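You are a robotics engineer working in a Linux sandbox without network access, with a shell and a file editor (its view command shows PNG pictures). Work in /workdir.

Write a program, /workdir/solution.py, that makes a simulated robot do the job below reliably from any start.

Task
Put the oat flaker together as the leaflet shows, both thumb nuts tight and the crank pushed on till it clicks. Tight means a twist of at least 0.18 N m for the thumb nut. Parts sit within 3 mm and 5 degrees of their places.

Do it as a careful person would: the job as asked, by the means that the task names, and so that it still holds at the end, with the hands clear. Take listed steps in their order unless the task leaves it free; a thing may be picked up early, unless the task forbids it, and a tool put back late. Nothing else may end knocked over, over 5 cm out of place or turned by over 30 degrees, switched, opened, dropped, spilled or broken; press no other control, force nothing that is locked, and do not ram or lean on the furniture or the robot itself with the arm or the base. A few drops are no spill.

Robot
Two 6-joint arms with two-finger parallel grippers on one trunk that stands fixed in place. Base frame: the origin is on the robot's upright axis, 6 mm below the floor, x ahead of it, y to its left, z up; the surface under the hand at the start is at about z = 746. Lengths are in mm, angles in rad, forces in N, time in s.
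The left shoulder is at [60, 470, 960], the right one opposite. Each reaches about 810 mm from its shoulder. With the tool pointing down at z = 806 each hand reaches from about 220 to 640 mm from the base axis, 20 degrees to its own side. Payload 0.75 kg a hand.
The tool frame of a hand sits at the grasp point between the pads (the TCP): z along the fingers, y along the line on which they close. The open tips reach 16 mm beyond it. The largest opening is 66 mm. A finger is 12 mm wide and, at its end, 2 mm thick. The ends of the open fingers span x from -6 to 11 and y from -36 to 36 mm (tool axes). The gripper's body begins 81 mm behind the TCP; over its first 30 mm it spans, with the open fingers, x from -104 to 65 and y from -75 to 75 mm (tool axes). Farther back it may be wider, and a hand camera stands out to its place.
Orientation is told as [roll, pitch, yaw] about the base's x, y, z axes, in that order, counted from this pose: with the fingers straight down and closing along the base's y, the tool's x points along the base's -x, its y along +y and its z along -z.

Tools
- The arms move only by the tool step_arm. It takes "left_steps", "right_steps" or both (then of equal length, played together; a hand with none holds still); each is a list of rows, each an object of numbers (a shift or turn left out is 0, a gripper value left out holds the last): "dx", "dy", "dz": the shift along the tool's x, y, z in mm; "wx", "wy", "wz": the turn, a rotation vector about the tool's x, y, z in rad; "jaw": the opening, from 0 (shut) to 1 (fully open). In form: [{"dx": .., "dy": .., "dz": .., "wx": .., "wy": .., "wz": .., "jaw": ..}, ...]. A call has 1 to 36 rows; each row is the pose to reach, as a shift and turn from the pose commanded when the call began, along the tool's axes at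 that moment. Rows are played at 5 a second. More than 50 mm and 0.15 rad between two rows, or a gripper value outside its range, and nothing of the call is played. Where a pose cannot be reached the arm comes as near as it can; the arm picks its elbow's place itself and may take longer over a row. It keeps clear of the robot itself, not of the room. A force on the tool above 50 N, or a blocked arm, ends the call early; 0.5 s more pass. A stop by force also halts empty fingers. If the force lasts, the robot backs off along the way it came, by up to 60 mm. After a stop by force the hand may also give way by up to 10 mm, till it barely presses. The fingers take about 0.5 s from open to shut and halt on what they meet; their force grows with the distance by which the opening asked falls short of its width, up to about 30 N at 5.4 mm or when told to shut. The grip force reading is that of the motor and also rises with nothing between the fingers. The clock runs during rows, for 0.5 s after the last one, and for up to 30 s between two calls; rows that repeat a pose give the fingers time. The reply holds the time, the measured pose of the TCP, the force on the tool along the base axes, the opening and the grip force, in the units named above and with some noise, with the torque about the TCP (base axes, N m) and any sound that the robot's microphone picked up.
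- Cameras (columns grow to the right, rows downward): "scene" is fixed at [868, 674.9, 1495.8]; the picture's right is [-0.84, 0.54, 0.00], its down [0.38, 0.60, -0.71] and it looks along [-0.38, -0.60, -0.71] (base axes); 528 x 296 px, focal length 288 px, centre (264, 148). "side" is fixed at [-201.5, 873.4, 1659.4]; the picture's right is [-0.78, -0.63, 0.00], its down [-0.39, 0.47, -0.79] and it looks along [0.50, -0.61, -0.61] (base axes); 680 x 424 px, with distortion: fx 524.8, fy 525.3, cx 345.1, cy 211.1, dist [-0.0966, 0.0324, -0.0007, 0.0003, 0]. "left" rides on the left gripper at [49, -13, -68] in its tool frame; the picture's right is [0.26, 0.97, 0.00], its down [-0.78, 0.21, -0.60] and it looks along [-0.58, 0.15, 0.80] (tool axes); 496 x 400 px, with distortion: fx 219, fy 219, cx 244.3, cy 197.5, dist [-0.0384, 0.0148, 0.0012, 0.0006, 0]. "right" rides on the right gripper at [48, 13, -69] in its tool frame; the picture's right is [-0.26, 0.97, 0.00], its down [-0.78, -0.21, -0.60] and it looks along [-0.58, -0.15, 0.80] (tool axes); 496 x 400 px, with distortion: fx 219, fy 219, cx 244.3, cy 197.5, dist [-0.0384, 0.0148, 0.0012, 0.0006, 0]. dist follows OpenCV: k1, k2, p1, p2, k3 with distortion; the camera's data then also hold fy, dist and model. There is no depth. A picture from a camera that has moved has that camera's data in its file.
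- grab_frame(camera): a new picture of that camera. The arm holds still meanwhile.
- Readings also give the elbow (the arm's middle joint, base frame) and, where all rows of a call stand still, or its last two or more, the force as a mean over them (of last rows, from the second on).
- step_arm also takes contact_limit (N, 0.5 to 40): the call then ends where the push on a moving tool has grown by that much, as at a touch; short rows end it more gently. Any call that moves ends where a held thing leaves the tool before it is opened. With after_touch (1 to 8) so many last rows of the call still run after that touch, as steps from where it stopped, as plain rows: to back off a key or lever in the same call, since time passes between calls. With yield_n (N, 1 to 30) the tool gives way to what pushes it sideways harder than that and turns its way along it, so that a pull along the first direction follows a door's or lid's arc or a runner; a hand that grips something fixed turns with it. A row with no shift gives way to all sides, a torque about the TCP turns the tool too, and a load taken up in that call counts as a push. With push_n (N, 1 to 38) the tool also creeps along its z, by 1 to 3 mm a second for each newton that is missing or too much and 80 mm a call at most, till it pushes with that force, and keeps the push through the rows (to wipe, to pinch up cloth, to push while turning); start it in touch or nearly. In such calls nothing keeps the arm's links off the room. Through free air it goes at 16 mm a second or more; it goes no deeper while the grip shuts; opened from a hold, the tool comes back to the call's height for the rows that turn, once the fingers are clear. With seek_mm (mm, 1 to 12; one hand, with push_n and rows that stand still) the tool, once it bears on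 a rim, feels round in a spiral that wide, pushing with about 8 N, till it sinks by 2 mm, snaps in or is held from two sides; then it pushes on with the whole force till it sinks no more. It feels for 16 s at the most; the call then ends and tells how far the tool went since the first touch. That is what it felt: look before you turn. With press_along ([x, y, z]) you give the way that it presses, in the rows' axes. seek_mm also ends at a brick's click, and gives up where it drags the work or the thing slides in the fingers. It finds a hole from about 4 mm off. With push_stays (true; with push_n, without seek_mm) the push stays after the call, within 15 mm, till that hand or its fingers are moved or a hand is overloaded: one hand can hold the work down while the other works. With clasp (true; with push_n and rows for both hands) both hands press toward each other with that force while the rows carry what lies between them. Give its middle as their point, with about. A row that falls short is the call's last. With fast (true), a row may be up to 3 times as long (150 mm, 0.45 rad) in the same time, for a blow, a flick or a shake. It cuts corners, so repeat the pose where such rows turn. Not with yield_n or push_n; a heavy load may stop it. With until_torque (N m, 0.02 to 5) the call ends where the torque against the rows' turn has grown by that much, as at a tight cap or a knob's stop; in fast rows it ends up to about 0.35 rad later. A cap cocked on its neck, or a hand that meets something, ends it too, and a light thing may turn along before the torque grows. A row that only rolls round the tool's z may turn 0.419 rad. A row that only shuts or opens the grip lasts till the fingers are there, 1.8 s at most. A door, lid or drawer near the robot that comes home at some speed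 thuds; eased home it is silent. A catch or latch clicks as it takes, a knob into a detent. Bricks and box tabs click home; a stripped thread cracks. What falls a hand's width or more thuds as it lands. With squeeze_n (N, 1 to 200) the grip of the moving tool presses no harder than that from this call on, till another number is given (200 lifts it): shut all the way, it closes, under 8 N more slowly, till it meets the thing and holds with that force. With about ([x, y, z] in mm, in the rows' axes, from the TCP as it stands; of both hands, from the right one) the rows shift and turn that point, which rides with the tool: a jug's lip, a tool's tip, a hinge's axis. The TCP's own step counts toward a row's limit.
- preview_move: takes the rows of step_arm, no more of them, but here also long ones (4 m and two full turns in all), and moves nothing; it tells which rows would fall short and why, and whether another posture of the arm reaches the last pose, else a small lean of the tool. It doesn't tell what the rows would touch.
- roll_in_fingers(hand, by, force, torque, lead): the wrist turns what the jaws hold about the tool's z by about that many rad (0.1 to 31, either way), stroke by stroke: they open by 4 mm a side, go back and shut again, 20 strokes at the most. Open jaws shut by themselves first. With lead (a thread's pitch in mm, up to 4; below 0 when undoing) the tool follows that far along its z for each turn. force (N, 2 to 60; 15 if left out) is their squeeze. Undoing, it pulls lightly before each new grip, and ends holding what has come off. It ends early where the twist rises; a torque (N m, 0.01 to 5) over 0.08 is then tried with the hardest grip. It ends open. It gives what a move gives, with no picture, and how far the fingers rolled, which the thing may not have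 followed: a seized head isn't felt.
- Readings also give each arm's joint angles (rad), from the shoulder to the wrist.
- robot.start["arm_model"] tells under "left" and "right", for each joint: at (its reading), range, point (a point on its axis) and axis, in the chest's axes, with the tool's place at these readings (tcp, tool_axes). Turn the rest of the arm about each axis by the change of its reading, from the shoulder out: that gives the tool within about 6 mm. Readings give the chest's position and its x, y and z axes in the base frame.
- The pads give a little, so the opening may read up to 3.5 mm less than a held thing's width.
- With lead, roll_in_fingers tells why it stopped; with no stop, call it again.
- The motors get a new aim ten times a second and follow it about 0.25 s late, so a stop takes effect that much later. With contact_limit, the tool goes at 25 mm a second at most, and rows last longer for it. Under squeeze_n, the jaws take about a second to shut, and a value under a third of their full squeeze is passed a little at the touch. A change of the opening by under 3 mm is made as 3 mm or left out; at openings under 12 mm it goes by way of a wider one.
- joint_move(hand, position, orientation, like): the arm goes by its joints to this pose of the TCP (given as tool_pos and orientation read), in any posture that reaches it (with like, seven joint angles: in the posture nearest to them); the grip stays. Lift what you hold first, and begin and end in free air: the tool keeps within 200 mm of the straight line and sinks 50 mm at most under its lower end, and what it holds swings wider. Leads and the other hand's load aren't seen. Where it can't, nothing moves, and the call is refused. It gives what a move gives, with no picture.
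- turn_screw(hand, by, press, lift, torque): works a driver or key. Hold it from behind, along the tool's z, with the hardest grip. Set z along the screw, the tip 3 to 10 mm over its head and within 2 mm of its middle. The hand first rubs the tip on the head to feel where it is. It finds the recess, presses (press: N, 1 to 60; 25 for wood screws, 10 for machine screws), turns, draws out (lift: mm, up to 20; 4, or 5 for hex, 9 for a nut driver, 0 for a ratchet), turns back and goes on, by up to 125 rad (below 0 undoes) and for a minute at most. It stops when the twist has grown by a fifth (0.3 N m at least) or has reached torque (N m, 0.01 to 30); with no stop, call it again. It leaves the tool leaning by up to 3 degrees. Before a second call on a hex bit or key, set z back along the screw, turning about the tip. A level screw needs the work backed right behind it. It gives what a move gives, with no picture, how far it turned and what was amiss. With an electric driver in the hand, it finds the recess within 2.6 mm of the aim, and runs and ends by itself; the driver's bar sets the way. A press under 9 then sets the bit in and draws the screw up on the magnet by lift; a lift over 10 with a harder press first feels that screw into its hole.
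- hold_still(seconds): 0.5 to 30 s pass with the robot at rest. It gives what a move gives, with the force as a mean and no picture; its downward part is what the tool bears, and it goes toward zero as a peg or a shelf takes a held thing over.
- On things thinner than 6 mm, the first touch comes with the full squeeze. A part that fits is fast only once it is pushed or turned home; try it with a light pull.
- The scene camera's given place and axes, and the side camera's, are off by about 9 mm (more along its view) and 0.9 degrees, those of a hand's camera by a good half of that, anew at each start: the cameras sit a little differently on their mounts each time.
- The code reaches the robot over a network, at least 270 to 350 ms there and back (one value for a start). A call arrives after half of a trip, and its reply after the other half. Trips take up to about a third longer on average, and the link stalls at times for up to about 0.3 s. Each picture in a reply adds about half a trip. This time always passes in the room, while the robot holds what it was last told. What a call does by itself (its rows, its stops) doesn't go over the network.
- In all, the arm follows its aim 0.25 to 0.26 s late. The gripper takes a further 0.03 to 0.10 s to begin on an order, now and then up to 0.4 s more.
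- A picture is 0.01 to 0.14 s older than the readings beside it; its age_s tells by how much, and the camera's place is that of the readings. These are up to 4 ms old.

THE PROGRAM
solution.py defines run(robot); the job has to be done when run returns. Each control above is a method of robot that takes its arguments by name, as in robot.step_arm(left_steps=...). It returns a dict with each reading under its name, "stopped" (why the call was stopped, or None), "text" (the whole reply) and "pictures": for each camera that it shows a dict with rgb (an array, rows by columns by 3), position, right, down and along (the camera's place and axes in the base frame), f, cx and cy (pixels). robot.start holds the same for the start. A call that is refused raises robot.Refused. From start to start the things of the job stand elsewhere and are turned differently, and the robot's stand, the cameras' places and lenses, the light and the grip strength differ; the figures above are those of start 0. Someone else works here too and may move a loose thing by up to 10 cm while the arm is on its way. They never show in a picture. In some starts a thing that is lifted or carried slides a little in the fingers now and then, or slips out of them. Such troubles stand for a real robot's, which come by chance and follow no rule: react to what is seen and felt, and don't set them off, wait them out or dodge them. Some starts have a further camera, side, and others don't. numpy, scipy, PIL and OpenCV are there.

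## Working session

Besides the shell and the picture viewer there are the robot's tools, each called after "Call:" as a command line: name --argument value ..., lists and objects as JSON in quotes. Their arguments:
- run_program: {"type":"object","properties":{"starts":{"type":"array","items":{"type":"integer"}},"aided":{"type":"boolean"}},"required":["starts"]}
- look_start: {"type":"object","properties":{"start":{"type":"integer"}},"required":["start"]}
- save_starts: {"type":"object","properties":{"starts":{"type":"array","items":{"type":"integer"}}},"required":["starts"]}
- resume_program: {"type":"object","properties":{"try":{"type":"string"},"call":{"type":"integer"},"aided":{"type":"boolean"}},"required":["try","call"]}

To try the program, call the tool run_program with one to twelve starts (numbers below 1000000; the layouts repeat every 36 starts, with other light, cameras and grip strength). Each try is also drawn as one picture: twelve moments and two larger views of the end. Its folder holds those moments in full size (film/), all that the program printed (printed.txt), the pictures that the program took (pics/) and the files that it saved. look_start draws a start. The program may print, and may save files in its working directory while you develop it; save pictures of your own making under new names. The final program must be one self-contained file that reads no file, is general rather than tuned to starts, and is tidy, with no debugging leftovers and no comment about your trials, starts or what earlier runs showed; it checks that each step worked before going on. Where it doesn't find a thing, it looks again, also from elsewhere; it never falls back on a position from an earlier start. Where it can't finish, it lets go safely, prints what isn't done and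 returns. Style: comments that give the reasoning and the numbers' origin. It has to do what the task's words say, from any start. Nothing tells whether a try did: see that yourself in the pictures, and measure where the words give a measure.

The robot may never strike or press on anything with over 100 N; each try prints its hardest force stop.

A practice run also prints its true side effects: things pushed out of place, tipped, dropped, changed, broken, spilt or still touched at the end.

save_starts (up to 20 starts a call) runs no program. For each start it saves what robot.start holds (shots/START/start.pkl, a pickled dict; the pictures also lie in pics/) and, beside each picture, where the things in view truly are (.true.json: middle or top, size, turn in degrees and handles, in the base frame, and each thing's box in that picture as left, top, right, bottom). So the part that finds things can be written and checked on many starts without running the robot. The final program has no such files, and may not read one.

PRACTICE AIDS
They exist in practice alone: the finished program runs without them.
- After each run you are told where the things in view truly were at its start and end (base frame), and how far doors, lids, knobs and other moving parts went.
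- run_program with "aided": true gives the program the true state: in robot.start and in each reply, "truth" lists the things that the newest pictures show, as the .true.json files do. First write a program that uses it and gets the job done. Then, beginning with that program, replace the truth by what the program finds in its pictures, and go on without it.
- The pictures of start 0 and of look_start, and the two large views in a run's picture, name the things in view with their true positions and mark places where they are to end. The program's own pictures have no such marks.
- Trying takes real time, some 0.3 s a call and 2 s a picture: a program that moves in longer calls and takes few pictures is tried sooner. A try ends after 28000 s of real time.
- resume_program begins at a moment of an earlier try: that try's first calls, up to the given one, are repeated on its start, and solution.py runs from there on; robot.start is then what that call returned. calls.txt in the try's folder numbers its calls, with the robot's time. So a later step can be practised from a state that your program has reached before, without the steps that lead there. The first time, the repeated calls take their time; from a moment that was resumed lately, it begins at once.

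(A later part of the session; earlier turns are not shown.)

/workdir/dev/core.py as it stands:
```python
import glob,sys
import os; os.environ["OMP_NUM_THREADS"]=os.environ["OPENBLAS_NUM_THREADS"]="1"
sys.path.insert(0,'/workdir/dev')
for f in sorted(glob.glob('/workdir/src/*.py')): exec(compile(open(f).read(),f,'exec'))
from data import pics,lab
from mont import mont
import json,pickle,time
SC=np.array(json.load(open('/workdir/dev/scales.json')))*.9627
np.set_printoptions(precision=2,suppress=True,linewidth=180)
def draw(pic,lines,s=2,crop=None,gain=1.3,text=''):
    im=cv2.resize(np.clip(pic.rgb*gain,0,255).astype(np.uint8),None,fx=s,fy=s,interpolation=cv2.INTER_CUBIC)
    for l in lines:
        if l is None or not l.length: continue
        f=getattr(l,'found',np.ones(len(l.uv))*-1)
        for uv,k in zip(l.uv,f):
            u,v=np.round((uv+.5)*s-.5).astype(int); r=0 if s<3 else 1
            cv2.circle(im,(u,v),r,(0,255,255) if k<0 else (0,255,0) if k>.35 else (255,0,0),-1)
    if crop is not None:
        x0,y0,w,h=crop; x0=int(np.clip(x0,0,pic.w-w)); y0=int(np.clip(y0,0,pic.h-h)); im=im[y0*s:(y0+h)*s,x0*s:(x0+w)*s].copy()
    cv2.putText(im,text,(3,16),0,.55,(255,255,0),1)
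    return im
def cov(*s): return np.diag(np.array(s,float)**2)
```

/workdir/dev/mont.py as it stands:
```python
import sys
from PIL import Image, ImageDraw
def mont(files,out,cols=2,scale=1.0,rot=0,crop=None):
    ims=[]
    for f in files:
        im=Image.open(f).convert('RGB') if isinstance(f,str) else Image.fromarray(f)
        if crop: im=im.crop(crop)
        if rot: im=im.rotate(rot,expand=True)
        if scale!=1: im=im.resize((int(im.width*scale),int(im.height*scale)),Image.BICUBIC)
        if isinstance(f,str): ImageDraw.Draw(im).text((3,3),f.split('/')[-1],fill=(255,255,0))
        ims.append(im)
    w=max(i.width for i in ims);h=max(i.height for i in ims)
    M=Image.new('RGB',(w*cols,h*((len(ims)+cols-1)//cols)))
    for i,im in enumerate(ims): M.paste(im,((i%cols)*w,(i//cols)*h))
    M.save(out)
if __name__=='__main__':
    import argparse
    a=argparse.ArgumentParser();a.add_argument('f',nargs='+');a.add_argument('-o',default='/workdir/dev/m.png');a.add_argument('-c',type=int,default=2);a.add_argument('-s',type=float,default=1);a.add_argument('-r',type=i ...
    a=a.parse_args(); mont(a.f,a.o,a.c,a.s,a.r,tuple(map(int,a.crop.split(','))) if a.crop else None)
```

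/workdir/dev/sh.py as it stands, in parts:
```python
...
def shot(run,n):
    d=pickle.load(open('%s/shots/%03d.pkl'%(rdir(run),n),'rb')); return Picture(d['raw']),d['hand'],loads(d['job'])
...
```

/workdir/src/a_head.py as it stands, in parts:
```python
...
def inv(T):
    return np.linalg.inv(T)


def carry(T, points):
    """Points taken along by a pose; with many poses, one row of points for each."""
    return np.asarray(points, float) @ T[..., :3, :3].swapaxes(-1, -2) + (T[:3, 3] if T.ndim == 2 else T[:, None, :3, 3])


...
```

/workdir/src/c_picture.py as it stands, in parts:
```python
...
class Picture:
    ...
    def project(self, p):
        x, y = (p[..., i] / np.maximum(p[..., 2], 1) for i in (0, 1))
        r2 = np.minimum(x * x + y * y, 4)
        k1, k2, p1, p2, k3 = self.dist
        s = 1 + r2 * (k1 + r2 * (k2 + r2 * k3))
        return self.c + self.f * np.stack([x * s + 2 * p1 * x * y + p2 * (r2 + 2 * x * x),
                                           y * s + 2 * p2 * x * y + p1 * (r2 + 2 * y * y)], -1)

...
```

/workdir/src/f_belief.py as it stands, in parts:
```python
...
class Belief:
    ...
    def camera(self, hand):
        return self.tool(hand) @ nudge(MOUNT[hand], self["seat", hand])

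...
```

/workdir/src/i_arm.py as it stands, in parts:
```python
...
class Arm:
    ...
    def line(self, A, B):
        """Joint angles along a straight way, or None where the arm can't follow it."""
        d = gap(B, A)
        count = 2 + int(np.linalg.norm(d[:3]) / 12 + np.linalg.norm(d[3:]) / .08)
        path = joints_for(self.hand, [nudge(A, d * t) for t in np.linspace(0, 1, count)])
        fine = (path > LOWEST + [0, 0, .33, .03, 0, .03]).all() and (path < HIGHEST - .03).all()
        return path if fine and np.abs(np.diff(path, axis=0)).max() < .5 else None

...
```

```bash
cd /workdir/dev && cat > t15.py <<'EOF'
from sh import *
ims=[]
def ortho(run,n,z):
    pic,hand,job=shot(run,n); C=job.belief.camera(hand)
    xs,ys=np.meshgrid(np.arange(300,0,-1.),np.arange(650,-650,-1.),indexing='ij')
    P=carry(inv(C),np.stack([xs,ys,0*xs+z],-1).reshape(-1,3)); uv=pic.project(P).reshape(*xs.shape,2).astype(np.float32)
    return cv2.remap(np.clip(pic.rgb*2.,0,255).astype(np.uint8),uv[...,0],uv[...,1],cv2.INTER_LINEAR)
for run,ns in (('010_start20',(27,12)),('010_start32',(27,7)),('011_start14',(17,6)),('011_start14',(18,7))):
    im=np.max([ortho(run,n,836) for n in ns],0).copy()
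    for x in (100,150,200): cv2.line(im,(0,300-x),(1300,300-x),(255,255,0),1)
    for y in range(-600,601,100): cv2.putText(im,str(y),(650-y-10,290),0,.4,(255,255,0)); cv2.line(im,(650-y,95),(650-y,105),(255,255,0),1)
    ims.append(im)
mont(ims,'m.png',1)
EOF
python t15.py; python mont.py ../shots/14/pics/000_scene.png ../shots/32/pics/000_scene.png -o m1.png -s 1.3
```

```text
(no output)
```

View /workdir/dev/m.png

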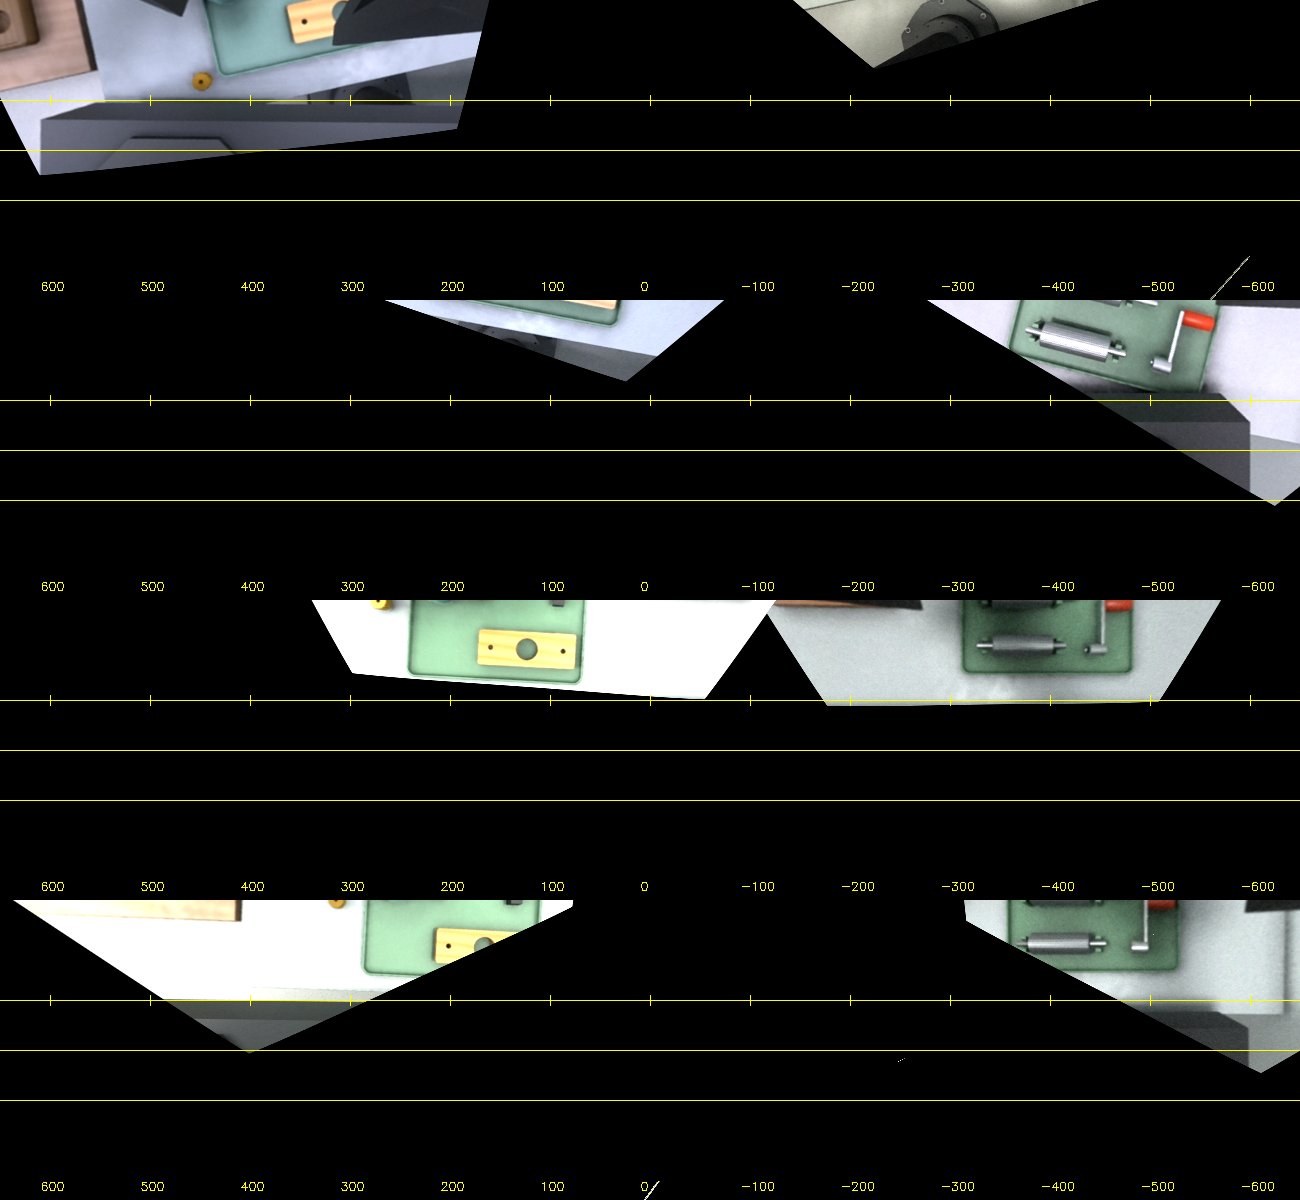

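View /workdir/dev/m1.png

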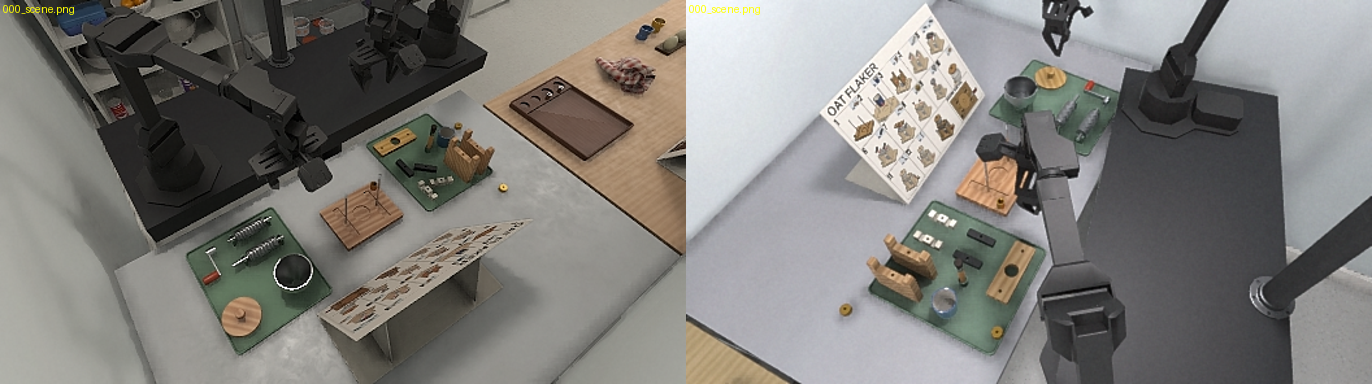

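```bash
cd /workdir && ls && wc -l src/*.py dev/*.py && cat src/a_head.py src/b_shape.py
```

```text
__pycache__
dev
pics
runs
shots
solution.py
src
start0
   102 src/a_head.py
   145 src/b_shape.py
   228 src/c_picture.py
    75 src/d_links.py
   160 src/e_parts.py
   181 src/f_belief.py
   169 src/g_search.py
   101 src/h_room.py
   204 src/i_arm.py
   221 src/j_scout.py
   147 src/k_plan.py
    34 src/l_steps.py
    21 src/z_run.py
    33 dev/bases.py
    34 dev/bundle.py
    18 dev/cmp.py
    22 dev/core.py
     6 dev/data.py
    21 dev/ex1.py
    11 dev/ex2.py
    20 dev/ex3.py
    36 dev/ex4.py
    61 dev/ex5.py
    26 dev/fake.py
    59 dev/fitparts.py
    25 dev/geo.py
    69 dev/hooks.py
    37 dev/lib0.py
    86 dev/lib1.py
    12 dev/models0.py
    49 dev/models1.py
    19 dev/mont.py
   125 dev/old_g_search.py
   162 dev/old_j_scout.py
    26 dev/sh.py
    13 dev/t1.py
     8 dev/t10.py
    30 dev/t11.py
    12 dev/t12.py
    13 dev/t13.py
    30 dev/t14.py
    13 dev/t15.py
    15 dev/t2.py
    35 dev/t3.py
    14 dev/t4.py
    21 dev/t5.py
    34 dev/t6.py
    19 dev/t7.py
    15 dev/t8.py
    12 dev/t9.py
    11 dev/truth.py
     6 dev/v.py
     8 dev/x1.py
  3054 total
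"""Puts the oat flaker together.  Lengths are in mm, angles in rad."""
import contextlib
import itertools
import math

import cv2
import numpy as np
from scipy.spatial import ConvexHull
from scipy.spatial.transform import Rotation

cv2.setNumThreads(1)
X, Y, Z = np.eye(3)
DEG = math.pi / 180
HANDS = ("left", "right")
OTHER = {"left": "right", "right": "left"}
SIDE = {"left": 1, "right": -1}


# ---------------------------------------------------------------- poses

def unit(v):
    return v / (np.linalg.norm(v, axis=-1, keepdims=True) + 1e-12)


def skew(v):
    return np.array([[0, -v[2], v[1]], [v[2], 0, -v[0]], [-v[1], v[0], 0]])


def rot(w):
    """Rotation matrix of a rotation vector."""
    return cv2.Rodrigues(np.asarray(w, float))[0]


def rotvec(R):
    return Rotation.from_matrix(R).as_rotvec()


def wrap(a, period=2 * math.pi):
    return (a + period / 2) % period - period / 2


def pose(p=(0, 0, 0), R=None):
    T = np.eye(4)
    T[:3, 3] = p
    if R is not None:
        T[:3, :3] = R
    return T


def inv(T):
    return np.linalg.inv(T)


def carry(T, points):
    """Points taken along by a pose; with many poses, one row of points for each."""
    return np.asarray(points, float) @ T[..., :3, :3].swapaxes(-1, -2) + (T[:3, 3] if T.ndim == 2 else T[:, None, :3, 3])


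def nudge(T, d):
    """T shifted by d[:3] and turned by d[3:6] about its own origin, both along the outer axes."""
    return pose(T[:3, 3] + d[:3], rot(d[3:6]) @ T[:3, :3])


def gap(A, B):
    """The nudge that takes B to A."""
    return np.r_[A[:3, 3] - B[:3, 3], rotvec(A[:3, :3] @ B[:3, :3].T)]


def lever(r):
    """How a nudge of one point shows at a point r farther on the same rigid thing."""
    A = np.eye(6)
    A[:3, 3:] = -skew(r)
    return A


def both(R):
    """Turns both halves of a nudge."""
    return np.kron(np.eye(2), R)


def shifted(T, v):
    return pose(T[:3, 3] + v, T[:3, :3])


def yaw_of(T):
    return math.atan2(T[1, 0] - T[0, 1], T[0, 0] + T[1, 1])


def level(p, yaw=0.0):
    return pose(p, rot(yaw * Z))


def between(A, B, t):
    return nudge(A, t * gap(B, A))


class Trouble(Exception):
    """A step has not worked; the message says what was seen or felt."""


class NoWay(Trouble):
    """A move was not begun, as there is no room or reach for it."""


# ---------------------------------------------------------------- shapes

class Shape:
    """A thing as its sharp edges (for matching pictures) and convex solids (for hiding and bumping).

    An edge is kept as short pieces: middle, run, the normals of its two faces, and a flag for
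    the rim of a hole (1 if it is darker inside, 2 if it may be either).  Barrels are round walls, whose outline depends on the point of view.
    """

    def __init__(self, spacing=1.5):
        self.spacing = spacing
        self.pieces, self.barrels, self.corners = [], [], []

    def line(self, a, b, n1, n2, hole=0):
        a, b = np.asarray(a, float), np.asarray(b, float)
        n = max(1, round(np.linalg.norm(b - a) / self.spacing))
        for i in range(n):
            self.pieces.append(np.r_[a + (b - a) * (i + .5) / n, (b - a) / n, n1, n2, hole])
        return self

    def ring(self, centre, r, axis=Z, hole=0):
        """The rim between a flat face that looks along the axis and a round wall."""
        n = max(12, round(2 * math.pi * r / self.spacing))
        for out in circle(axis, n):
            wall = -out if hole else out
            self.pieces.append(np.r_[centre + r * out, np.cross(axis, out) * 2 * math.pi * r / n, axis, wall, hole])
        return self

    def solid(self, points):
        self.corners.append(np.array(points, float))
        return self

    def box(self, xs, ys, zs):
        return self.solid(list(itertools.product(xs, ys, zs)))

    def prism(self, outline, u, v, lo, hi):
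        """The edges of a counter-clockwise outline in the (u, v) plane, drawn out along u x v."""
        w = np.cross(u, v)
        p = [a * u + b * v for a, b in outline]
        out = [unit(np.cross(b - a, w)) for a, b in zip(p, p[1:] + p[:1])]
        for i, (a, b) in enumerate(zip(p, p[1:] + p[:1])):
            self.line(a + lo * w, b + lo * w, -w, out[i]).line(a + hi * w, b + hi * w, w, out[i])
            if out[i] @ out[i - 1] < .85:
                self.line(a + lo * w, a + hi * w, out[i], out[i - 1])
        return self

    def lathe(self, profile, centre=(0, 0, 0), axis=Z):
        """Round walls through the (radius, height) points, which rise along the axis."""
        ends = [(np.asarray(centre) + h * axis, r) for r, h in profile]
        for (a, ra), (b, rb) in zip(ends, ends[1:]):
            if np.linalg.norm(b - a) > .01:
                self.barrels.append((a, b, ra, rb))
                self.solid(np.r_[a + ra * circle(axis, 14), b + rb * circle(axis, 14)])
        return self

    def done(self, coarse=5.0):
        """Also lays points along the solids' edges: where two convex solids meet, an edge of one is in the other."""
        self.edges = np.array(self.pieces).reshape(-1, 13)
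        hulls = [ConvexHull(c) for c in self.corners]
        planes = [np.unique(h.equations.round(5), axis=0) for h in hulls]
        self.planes = np.concatenate(planes)
        self.starts = np.cumsum([0] + [len(p) for p in planes[:-1]])
        self.hull = np.concatenate(self.corners)
        self.low, self.high = self.hull.min(0), self.hull.max(0)
        self.middle = (self.low + self.high) / 2
        self.radius = np.linalg.norm(self.hull - self.middle, axis=1).max()
        bones = []
        for h in hulls:
            for face, corner in itertools.product(range(len(h.simplices)), range(3)):
                other = h.neighbors[face, corner]
                if other > face and h.equations[face, :3] @ h.equations[other, :3] < .999:
                    a, b = h.points[np.delete(h.simplices[face], corner)]
                    bones.append(np.linspace(a, b, 2 + int(np.linalg.norm(b - a) / coarse)))
        bones = np.concatenate([self.hull] + bones)
        self.bones = bones[np.unique(np.round(bones / (.5 * coarse)), axis=0, return_index=True)[1]]
        points = np.random.default_rng(0).uniform(self.low, self.high, (2000, 3))
        self.filling = points[self.distance(points) < -.5][:100]
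        return self

    def seen_from(self, eye):
        """Middles, runs and weights of the edges that face the eye, and the way to their lighter side if known."""
        e = self.edges
        to_eye = unit(eye - e[:, :3])
        f1, f2 = (e[:, 6:9] * to_eye).sum(1), (e[:, 9:12] * to_eye).sum(1)
        low, high = np.minimum(f1, f2), np.maximum(f1, f2)
        # a fold beside a face seen nearly edge-on melts into the outline next to it
        weight = np.where(low <= 0, 1.0, np.clip((low - .08) * 4, 0, .6))
        weight[e[:, 12] > 0] = 1.5
        keep = np.where(e[:, 12] > 0, f1 > .12, high > 0) & (weight > 0)
        rows = [np.c_[e[:, :6], weight, -e[:, 9:12] * (e[:, 12:] == 1)][keep]]
        for a, b, ra, rb in self.barrels:
            length = np.linalg.norm(b - a)
            axis, slope = (b - a) / length, (rb - ra) / length
            along = (eye - a) @ axis
            side = eye - a - along * axis
            c = (ra + slope * along) / (np.linalg.norm(side) + 1e-9)
            if abs(c) < .97:
                n = max(1, round(length / self.spacing))
                t = (np.arange(n)[:, None] + .5) / n
                for sign in (1, -1):
                    out = c * unit(side) + sign * math.sqrt(1 - c * c) * np.cross(axis, unit(side))
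                    run = b - a + (rb - ra) * out
                    rows.append(np.c_[a + ra * out + t * run, np.tile(np.r_[run / n, 1, 0, 0, 0], (n, 1))])
        e = np.concatenate(rows)
        return e[:, :3], e[:, 3:6], e[:, 6], e[:, 7:]

    def hides(self, eye, points, grow=-.5):
        """Which of the points have a solid between them and the eye."""
        rays = points - eye
        t = np.clip(rays @ (self.middle - eye) / (rays * rays).sum(1), 0, 1)
        near = np.linalg.norm(eye + t[:, None] * rays - self.middle, axis=1) < self.radius + max(grow, 0)
        hidden = np.zeros(len(points), bool)
        if near.any():
            start = self.planes[:, :3] @ eye + self.planes[:, 3] - grow
            rate = rays[near] @ self.planes[:, :3].T
            cross = -start / np.where(rate == 0, 1e-9, rate)
            enter = np.maximum.reduceat(np.where(rate < 0, cross, 0), self.starts, axis=1)
            leave = np.minimum.reduceat(np.where(rate >= 0, cross, 1), self.starts, axis=1)
            hidden[near] = (np.maximum(enter, 0) < np.minimum(leave, 1)).any(1)
        return hidden

    def distance(self, points):
        """A lower bound of each point's distance from the solids; below zero inside."""
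        d = points @ self.planes[:, :3].T + self.planes[:, 3]
        return np.maximum.reduceat(d, self.starts, axis=1).min(1)

    def nearest(self, points, cap):
        """The same for the nearest point of each row of points, up to `cap`."""
        near = ((points > self.low - cap) & (points < self.high + cap)).all(-1)
        d = np.full(near.shape, float(cap))
        if near.any():
            d[near] = np.minimum(self.distance(points[near]), cap)
        return d.min(-1)


def circle(axis, n):
    u = unit(np.cross(axis, X if abs(axis[0]) < .9 else Y))
    a = 2 * math.pi * (np.arange(n)[:, None] + .5) / n
    return np.cos(a) * u + np.sin(a) * np.cross(axis, u)


def oblong(a, b):
    return [(-a, -b), (a, -b), (a, b), (-a, b)]
```

```bash
cd /workdir && cat src/c_picture.py src/d_links.py
```

```text
# ---------------------------------------------------------------- matching shapes to pictures

class Picture:
    """A camera picture with its lens and its colour gradients."""

    BINS = 8

    def __init__(self, data):
        self.rgb = data["rgb"]
        self.h, self.w = self.rgb.shape[:2]
        self.f = np.array([data["f"], data.get("fy", data["f"])], float)
        self.c = np.array([data["cx"], data["cy"]], float)
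        self.dist = np.array(data.get("dist", [0] * 5), float)
        u, _, vt = np.linalg.svd(np.array([data["right"], data["down"], data["along"]], float).T)
        self.told = pose(data["position"], u @ vt)
        # brightness, red against blue and green against both; hue counts more, as shade leaves it alone
        mix = np.array([[1 / 3, 1 / 3, 1 / 3], [.8, 0, -.8], [-.8, 1.6, -.8]], np.float32)
        layers = cv2.GaussianBlur(self.rgb.astype(np.float32), (0, 0), .7) @ mix.T
        layers[..., 1:] = cv2.GaussianBlur(np.ascontiguousarray(layers[..., 1:]), (0, 0), .7)
        # contrast is taken against the brightness nearby, so that a shadowed edge counts as a lit one does
        near = cv2.GaussianBlur(layers[..., 0], (0, 0), 5)[..., None] + 25
        self.gx = cv2.Sobel(layers, cv2.CV_32F, 1, 0) / 8 / near
        self.gy = cv2.Sobel(layers, cv2.CV_32F, 0, 1) / 8 / near
        self.maps = {}

    def project(self, p):
        x, y = (p[..., i] / np.maximum(p[..., 2], 1) for i in (0, 1))
        r2 = np.minimum(x * x + y * y, 4)
        k1, k2, p1, p2, k3 = self.dist
        s = 1 + r2 * (k1 + r2 * (k2 + r2 * k3))
        return self.c + self.f * np.stack([x * s + 2 * p1 * x * y + p2 * (r2 + 2 * x * x),
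                                           y * s + 2 * p2 * x * y + p1 * (r2 + 2 * y * y)], -1)

    def rays(self, uv):
        K = np.array([[self.f[0], 0, self.c[0]], [0, self.f[1], self.c[1]], [0, 0, 1]])
        xy = cv2.undistortPoints(np.array(uv, float).reshape(-1, 1, 2), K, self.dist).reshape(-1, 2)
        return np.c_[xy, np.ones(len(xy))]

    def inside(self, uv, margin=3):
        u, v = uv[..., 0], uv[..., 1]
        return (u > margin) & (v > margin) & (u < self.w - 1 - margin) & (v < self.h - 1 - margin)

    @staticmethod
    def read(layer, uv):
        uv = uv.astype(np.float32)
        return cv2.remap(layer, uv[..., 0], uv[..., 1], cv2.INTER_LINEAR, borderMode=cv2.BORDER_REPLICATE)

    @staticmethod
    def clarity(across, along):
        """0 to 1 from squared gradients; wood grain gives about 0.02 a pixel, a real edge 0.05 and more."""
        e = np.maximum(across - 2 * along, 0)
        return e / (e + .035 ** 2)

    def nearness(self, reach):
        """For each edge direction: how clear an edge lies within about that many pixels."""
        if reach not in self.maps:
            xx, xy, yy = ((a * b).sum(2) for a, b in ((self.gx, self.gx), (self.gx, self.gy), (self.gy, self.gy)))
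            disc = cv2.getStructuringElement(cv2.MORPH_ELLIPSE, (2 * (reach // 2) + 1,) * 2)
            layers = []
            for a in np.arange(self.BINS) * math.pi / self.BINS:
                c, s = math.cos(a), math.sin(a)
                across = c * c * xx + 2 * c * s * xy + s * s * yy
                m = cv2.dilate(self.clarity(across, xx + yy - across), disc)
                # print and other clutter has edges everywhere, and so proves little
                layers.append(cv2.GaussianBlur(m, (0, 0), reach / 2) - .6 * cv2.blur(m, (6 * reach + 9,) * 2))
            self.maps[reach] = np.array(layers, np.float16)
        return self.maps[reach]

    def peaks(self, uv, normal, dark, reach):
        """The three clearest edges across each sample: their offsets in pixels and their clarity."""
        steps = np.arange(-reach - .5, reach + .6, .5)
        at = uv[:, None] + steps[:, None] * normal[:, None]
        gx, gy = self.read(self.gx, at), self.read(self.gy, at)
        nx, ny = normal[:, :1, None], normal[:, 1:, None]
        g = gx * nx + gy * ny
        e = (g * g).sum(2)
        clear = self.clarity(e, ((gx * ny - gy * nx) ** 2).sum(2))
        clear *= np.where(dark[:, None] * g[..., 0] < 0, .15, 1)
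        e = np.sqrt(e)
        a, b, c = e[:, :-2], e[:, 1:-1], e[:, 2:]
        # of two clear edges side by side the stronger one is the better guess
        clear = clear[:, 1:-1] * ((b >= a) & (b > c)) * np.sqrt(b / (e.max(1, keepdims=True) + 1e-9))
        offset = steps[1:-1] + .25 * (a - c) / np.minimum(a - 2 * b + c, -1e-9)
        best = np.argsort(-clear, axis=1)[:, :3]
        return np.take_along_axis(offset, best, 1), np.take_along_axis(clear, best, 1)


class Outline:
    """The edges of a shape that a picture should show, and how they move with its pose and size.

    The seven unknowns are a nudge of the shape in the camera's frame and a change of its size.
    `covers` lists (shape, pose in the camera's frame, size, margin) of what may stand in front.
    """

    def __init__(self, pic, shape, T, size, covers=(), most=260):
        eye = inv(T)[:3, 3] / size
        p, run, weight, lighter = shape.seen_from(eye)
        q = carry(T, p * size)
        uv = pic.project(q)
        tangent = pic.project(carry(T, (p + run / 2) * size)) - pic.project(carry(T, (p - run / 2) * size))
        weight = weight * np.linalg.norm(tangent, axis=1)
        self.whole = weight.sum()
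        keep = np.flatnonzero((q[:, 2] > 15) & pic.inside(uv))
        # pieces are thinned evenly along the edges, to one in about 2.5 pixels at the most
        total = np.cumsum(weight[keep])
        step = max(2.5, weight[keep].sum() / (1.5 * most))
        marks = np.floor(total / step)
        count = np.diff(marks, prepend=0)
        keep, count = keep[count > 0], count[count > 0]
        free = ~shape.hides(eye, p[keep])
        self.whole -= step * count[~free].sum()
        for other, U, other_size, margin in covers:
            back = inv(U)
            free[free] = ~other.hides(back[:3, 3] / other_size, carry(back, q[keep[free]]) / other_size, margin)
        keep = keep[free]
        self.pic, self.size = pic, size
        self.local, self.run, self.lighter = p[keep], run[keep], lighter[keep]
        self.weight = step * count[free]
        self.length = self.weight.sum()
        if len(keep):
            self.place(T, size)

    def place(self, T, size):
        pic, R = self.pic, T[:3, :3]
        arm = self.local @ R.T * size
        q = arm + T[:3, 3]
        self.uv = pic.project(q)
        D = np.stack([pic.project(q + .1 * a) - self.uv for a in (X, Y, Z)], 2) * 10
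        tangent = unit(np.einsum("nij,nj->ni", D, self.run @ R.T))
        self.normal = np.c_[-tangent[:, 1], tangent[:, 0]]
        self.dark = np.sign((np.einsum("nij,nj->ni", D, self.lighter @ R.T) * self.normal).sum(1))
        self.J2 = np.concatenate([D, np.cross(arm[:, None], D), np.einsum("nij,nj->ni", D, arm / size)[..., None]], 2)
        self.J = np.einsum("ni,nij->nj", self.normal, self.J2)

    def guesses(self, root, rng, most):
        """Likely offsets from the prior (in units of its square root), by a random search from coarse to fine."""
        pick = np.linspace(0, len(self.uv) - 1, min(len(self.uv), 110)).astype(int)
        uv, J, w = self.uv[pick], self.J2[pick] @ root, self.weight[pick] / self.weight[pick].sum()
        angle = np.arctan2(self.normal[pick, 1], self.normal[pick, 0])
        bins = np.round(angle / math.pi * Picture.BINS).astype(int) % Picture.BINS
        # the search runs along the directions in which the prior moves the outline most
        _, swing, axes = np.linalg.svd((J * np.sqrt(w)[:, None, None]).reshape(-1, 7), full_matrices=False)
        J = (J @ axes.T).reshape(-1, 7).astype(np.float32)

        def score(z, reach):
            at = np.rint(uv + (z.astype(np.float32) @ J.T).reshape(len(z), -1, 2)).astype(int)
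            value = self.pic.nearness(reach)[bins, np.clip(at[..., 1], 0, self.pic.h - 1),
                                             np.clip(at[..., 0], 0, self.pic.w - 1)]
            return (value * self.pic.inside(at, 1)) @ w - .004 * (z * z).sum(1)

        def leaders(z, value, n, apart):
            order, found = z[np.argsort(-value)], []
            while len(order) and len(found) < n:
                found.append(order[0])
                order = order[np.linalg.norm((order - order[0]) * swing, axis=1) > apart]
            return np.array(found)

        reach = 6 if swing[0] > 7 else 3
        count = int(np.clip(12 * np.prod(np.maximum(2.5 * swing / reach, 1)), 200, 5000))
        z = rng.normal(size=(count, 7)) * np.clip(swing / reach, 0, 1.25)
        z = leaders(z, score(z, reach), 3 * most, reach)
        for reach, stride in [(6, 4), (6, 3), (3, 2.5), (3, 1.5), (3, 1)][0 if reach == 6 else 2:]:
            trial = z[:, None] + rng.normal(size=(len(z), 50, 7)) * np.minimum(.6 * stride / swing, .5)
            trial[:, 0] = z
            value = score(trial.reshape(-1, 7), reach).reshape(len(z), -1)
            z = trial[np.arange(len(z)), value.argmax(1)]
        return leaders(z, value.max(1), most, 2.5) @ axes


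class Match:
    """The pose and size of a shape that best explain a picture's edges, given a prior with covariance P.

    `share` is the part of the expected edge length that was found; `all_round` is the like, but
    low unless edges of all directions were.  `seen` is the part that nothing hides.  `info` and
    `pull` are the picture's own say (inverse covariance and gradient) at the pose found.
    """

    NOISE = 1.6  # px, as if each pixel of edge were that far off: neighbours err together, by about 0.3 px

    def __init__(self, pic, shape, T, size, P, covers=(), tries=4):
        self.share = self.all_round = self.length = self.seen = self.surprise = 0.0
        self.merit, self.T, self.size = -np.inf, T, size
        line = Outline(pic, shape, T, size, covers)
        if line.length < 25:
            return
        values, vectors = np.linalg.eigh(P)
        root = vectors * np.sqrt(np.maximum(values, 1e-14))
        starts = [np.zeros(7)]
        if np.sqrt(((line.J @ root) ** 2).sum(1).mean()) > 1.5:
            starts += list(line.guesses(root, np.random.default_rng(0), tries))
        for z in starts:
            if np.abs(line.J @ root @ z).max() > 8:
                own = Outline(pic, shape, nudge(T, root @ z), size + root[6] @ z, covers)
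            else:
                own = line
            if own.length >= 25:
                z, merit = self.settle(own, T, size, root, z, ((4, 2.0), (3, 1.2), (2, .8)))[:2]
                merit = merit * min(1, own.length / line.length) * min(line.length, 400) / 6 - z @ z / 2
                if merit > self.merit:
                    self.merit, best = merit, z
        if self.merit > -np.inf:
            line = Outline(pic, shape, nudge(T, root @ best), size + root[6] @ best, covers, most=500)
            if line.length >= 25:
                z, self.share, self.info, self.pull = self.settle(line, T, size, root, best, ((2, .9), (2, .7)))
                self.T, self.size, self.surprise = nudge(T, root @ z), size + root[6] @ z, math.sqrt(z @ z)
                self.line, self.length, self.seen = line, line.length, line.length / max(line.whole, 1)
                found, expected = (np.linalg.det(line.normal.T * w * line.weight @ line.normal) for w in (line.found, 1))
                self.all_round = math.sqrt(max(found, 0) / (expected + 1e-9))

    def settle(self, line, T, size, root, z, rounds):
        """Weighted least squares, in which each sample leans toward the edges near it."""
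        for reach, sigma in rounds:
            line.place(nudge(T, root @ z), size + root[6] @ z)
            offset, clear = line.pic.peaks(line.uv, line.normal, line.dark, reach)
            A, start = line.J @ root, z
            for _ in range(4):
                miss = offset - (A @ (z - start))[:, None]
                like = clear * np.exp(-.5 * (miss / sigma) ** 2)
                w = like / (like.sum(1, keepdims=True) + .15) * (line.weight / self.NOISE ** 2)[:, None]
                wsum, wmiss = w.sum(1), (w * miss).sum(1)
                step = np.linalg.solve(A.T * wsum @ A + np.eye(7), A.T @ wmiss - z)
                z = z + step
        line.found = like.max(1)
        line.miss = (w * offset).sum(1) / (wsum + 1e-9)
        line.trust = wsum
        return z, line.found @ line.weight / line.length, line.J.T * wsum @ line.J, line.J.T @ (wmiss - wsum * (A @ step))
# ---------------------------------------------------------------- the arms' geometry

# Link lengths and joint ranges as robot.start["arm_model"] gives them.  The joints are waist,
# shoulder, elbow, forearm roll, wrist pitch and tool roll, all signed as on the right arm.
SHOULDER = {"left": np.array([60., 470, 960]), "right": np.array([60., -470, 960])}
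UPPER_ARM, FOREARM, HAND = np.array([59.55, 0, 300]), 300.0, 199.7
LOWEST = np.array([-3.05, -1.81, .04, -3.05, -1.83, -3.05])
HIGHEST = np.array([3.05, 1.22, 3.10, 3.05, 2.19, 3.05])
FINGERS_DOWN = np.diag([-1., 1, -1])
TOOL_IN_WRIST = np.array([[0, 0, 1.], [0, 1, 0], [-1, 0, 0]])
# Where the hand cameras' pictures say they sit in the tool frame.
MOUNT = {"left": pose([48.85, -11.85, -69.35], rot([-.5435, -.418, 1.2634])),
         "right": pose([47.17, 13.45, -69.8], rot([-.4485, -.5817, 1.7585]))}


def chain(hand, q):
    """The tool's pose, and each joint's axis and a point on it."""
    waist = rot(q[0] * Z)
    elbow = SHOULDER[hand] + waist @ rot(q[1] * Y) @ UPPER_ARM
    fore = waist @ rot((q[1] + q[2] - math.pi / 2) * Y)
    wrist = elbow + FOREARM * fore[:, 0]
    rolled = fore @ rot(q[3] * X)
    last = rolled @ rot(q[4] * Y) @ rot(q[5] * X)
    axes = np.array([Z, waist[:, 1], waist[:, 1], fore[:, 0], rolled[:, 1], last[:, 0]])
    points = np.array([SHOULDER[hand], SHOULDER[hand], elbow, wrist, wrist, wrist])
    return pose(wrist + HAND * last[:, 0], last @ TOOL_IN_WRIST), axes, points


def tool_at(hand, q):
    return chain(hand, q)[0]


def jacobian(hand, q):
    T, axes, points = chain(hand, q)
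    return np.r_[np.cross(axes, T[:3, 3] - points).T, axes.T]


def joints_for(hand, T):
    """Joint angles for one pose or many, elbow up and wrist pitched down; NaN where out of reach."""
    T = np.asarray(T)
    w = T[..., :3, 3] - HAND * T[..., :3, 2] - SHOULDER[hand]
    upper, lean = np.linalg.norm(UPPER_ARM), math.atan2(UPPER_ARM[0], UPPER_ARM[2])
    c = ((w * w).sum(-1) - upper ** 2 - FOREARM ** 2) / (2 * upper * FOREARM)
    bend = np.arccos(np.where(np.abs(c) <= 1, c, np.nan))
    waist = np.arctan2(w[..., 1], w[..., 0])
    shoulder = (np.arctan2(np.hypot(w[..., 0], w[..., 1]), w[..., 2]) - lean
                - np.arctan2(FOREARM * np.sin(bend), upper + FOREARM * np.cos(bend)))
    dip = shoulder + bend + lean - math.pi / 2
    fore = np.stack([np.cos(waist) * np.cos(dip), np.sin(waist) * np.cos(dip), -np.sin(dip)], -1)
    side = np.stack([-np.sin(waist), np.cos(waist), 0 * waist], -1)
    M = np.stack([fore, side, np.cross(fore, side)], -2) @ T[..., :3, :3] @ TOOL_IN_WRIST.T
    return np.stack([waist, shoulder, bend + lean, np.arctan2(M[..., 1, 0], -M[..., 2, 0]),
                     np.arccos(np.clip(M[..., 0, 0], -1, 1)), np.arctan2(M[..., 0, 1], M[..., 0, 2])], -1)


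def weight_torques(hand, q, load=0.0):
    """The torque (N m) of the links' weight and a held load (kg) about each joint.

    The masses are rough ones for an arm of this class; only the proportions matter,
    as the give per N m is estimated.
    """
    T, axes, points = chain(hand, q)
    masses = [(.8, (points[1] + points[2]) / 2, 2), (.85, (points[2] + points[3]) / 2, 3),
              (.75, points[3] + 90 * T[:3, 2], 5), (load, T[:3, 3], 5)]
    torque = np.zeros(6)
    for mass, centre, last in masses:
        torque[:last] += (np.cross(centre - points, -.00981 * mass * Z) * axes).sum(1)[:last]
    return torque


def leaning(heading, tilt, roll=0.0):
    """The tool's axes when its fingers point down and, by `tilt`, toward the heading."""
    return rot(heading * Z) @ rot(-tilt * Y) @ FINGERS_DOWN @ rot(roll * Z)
```

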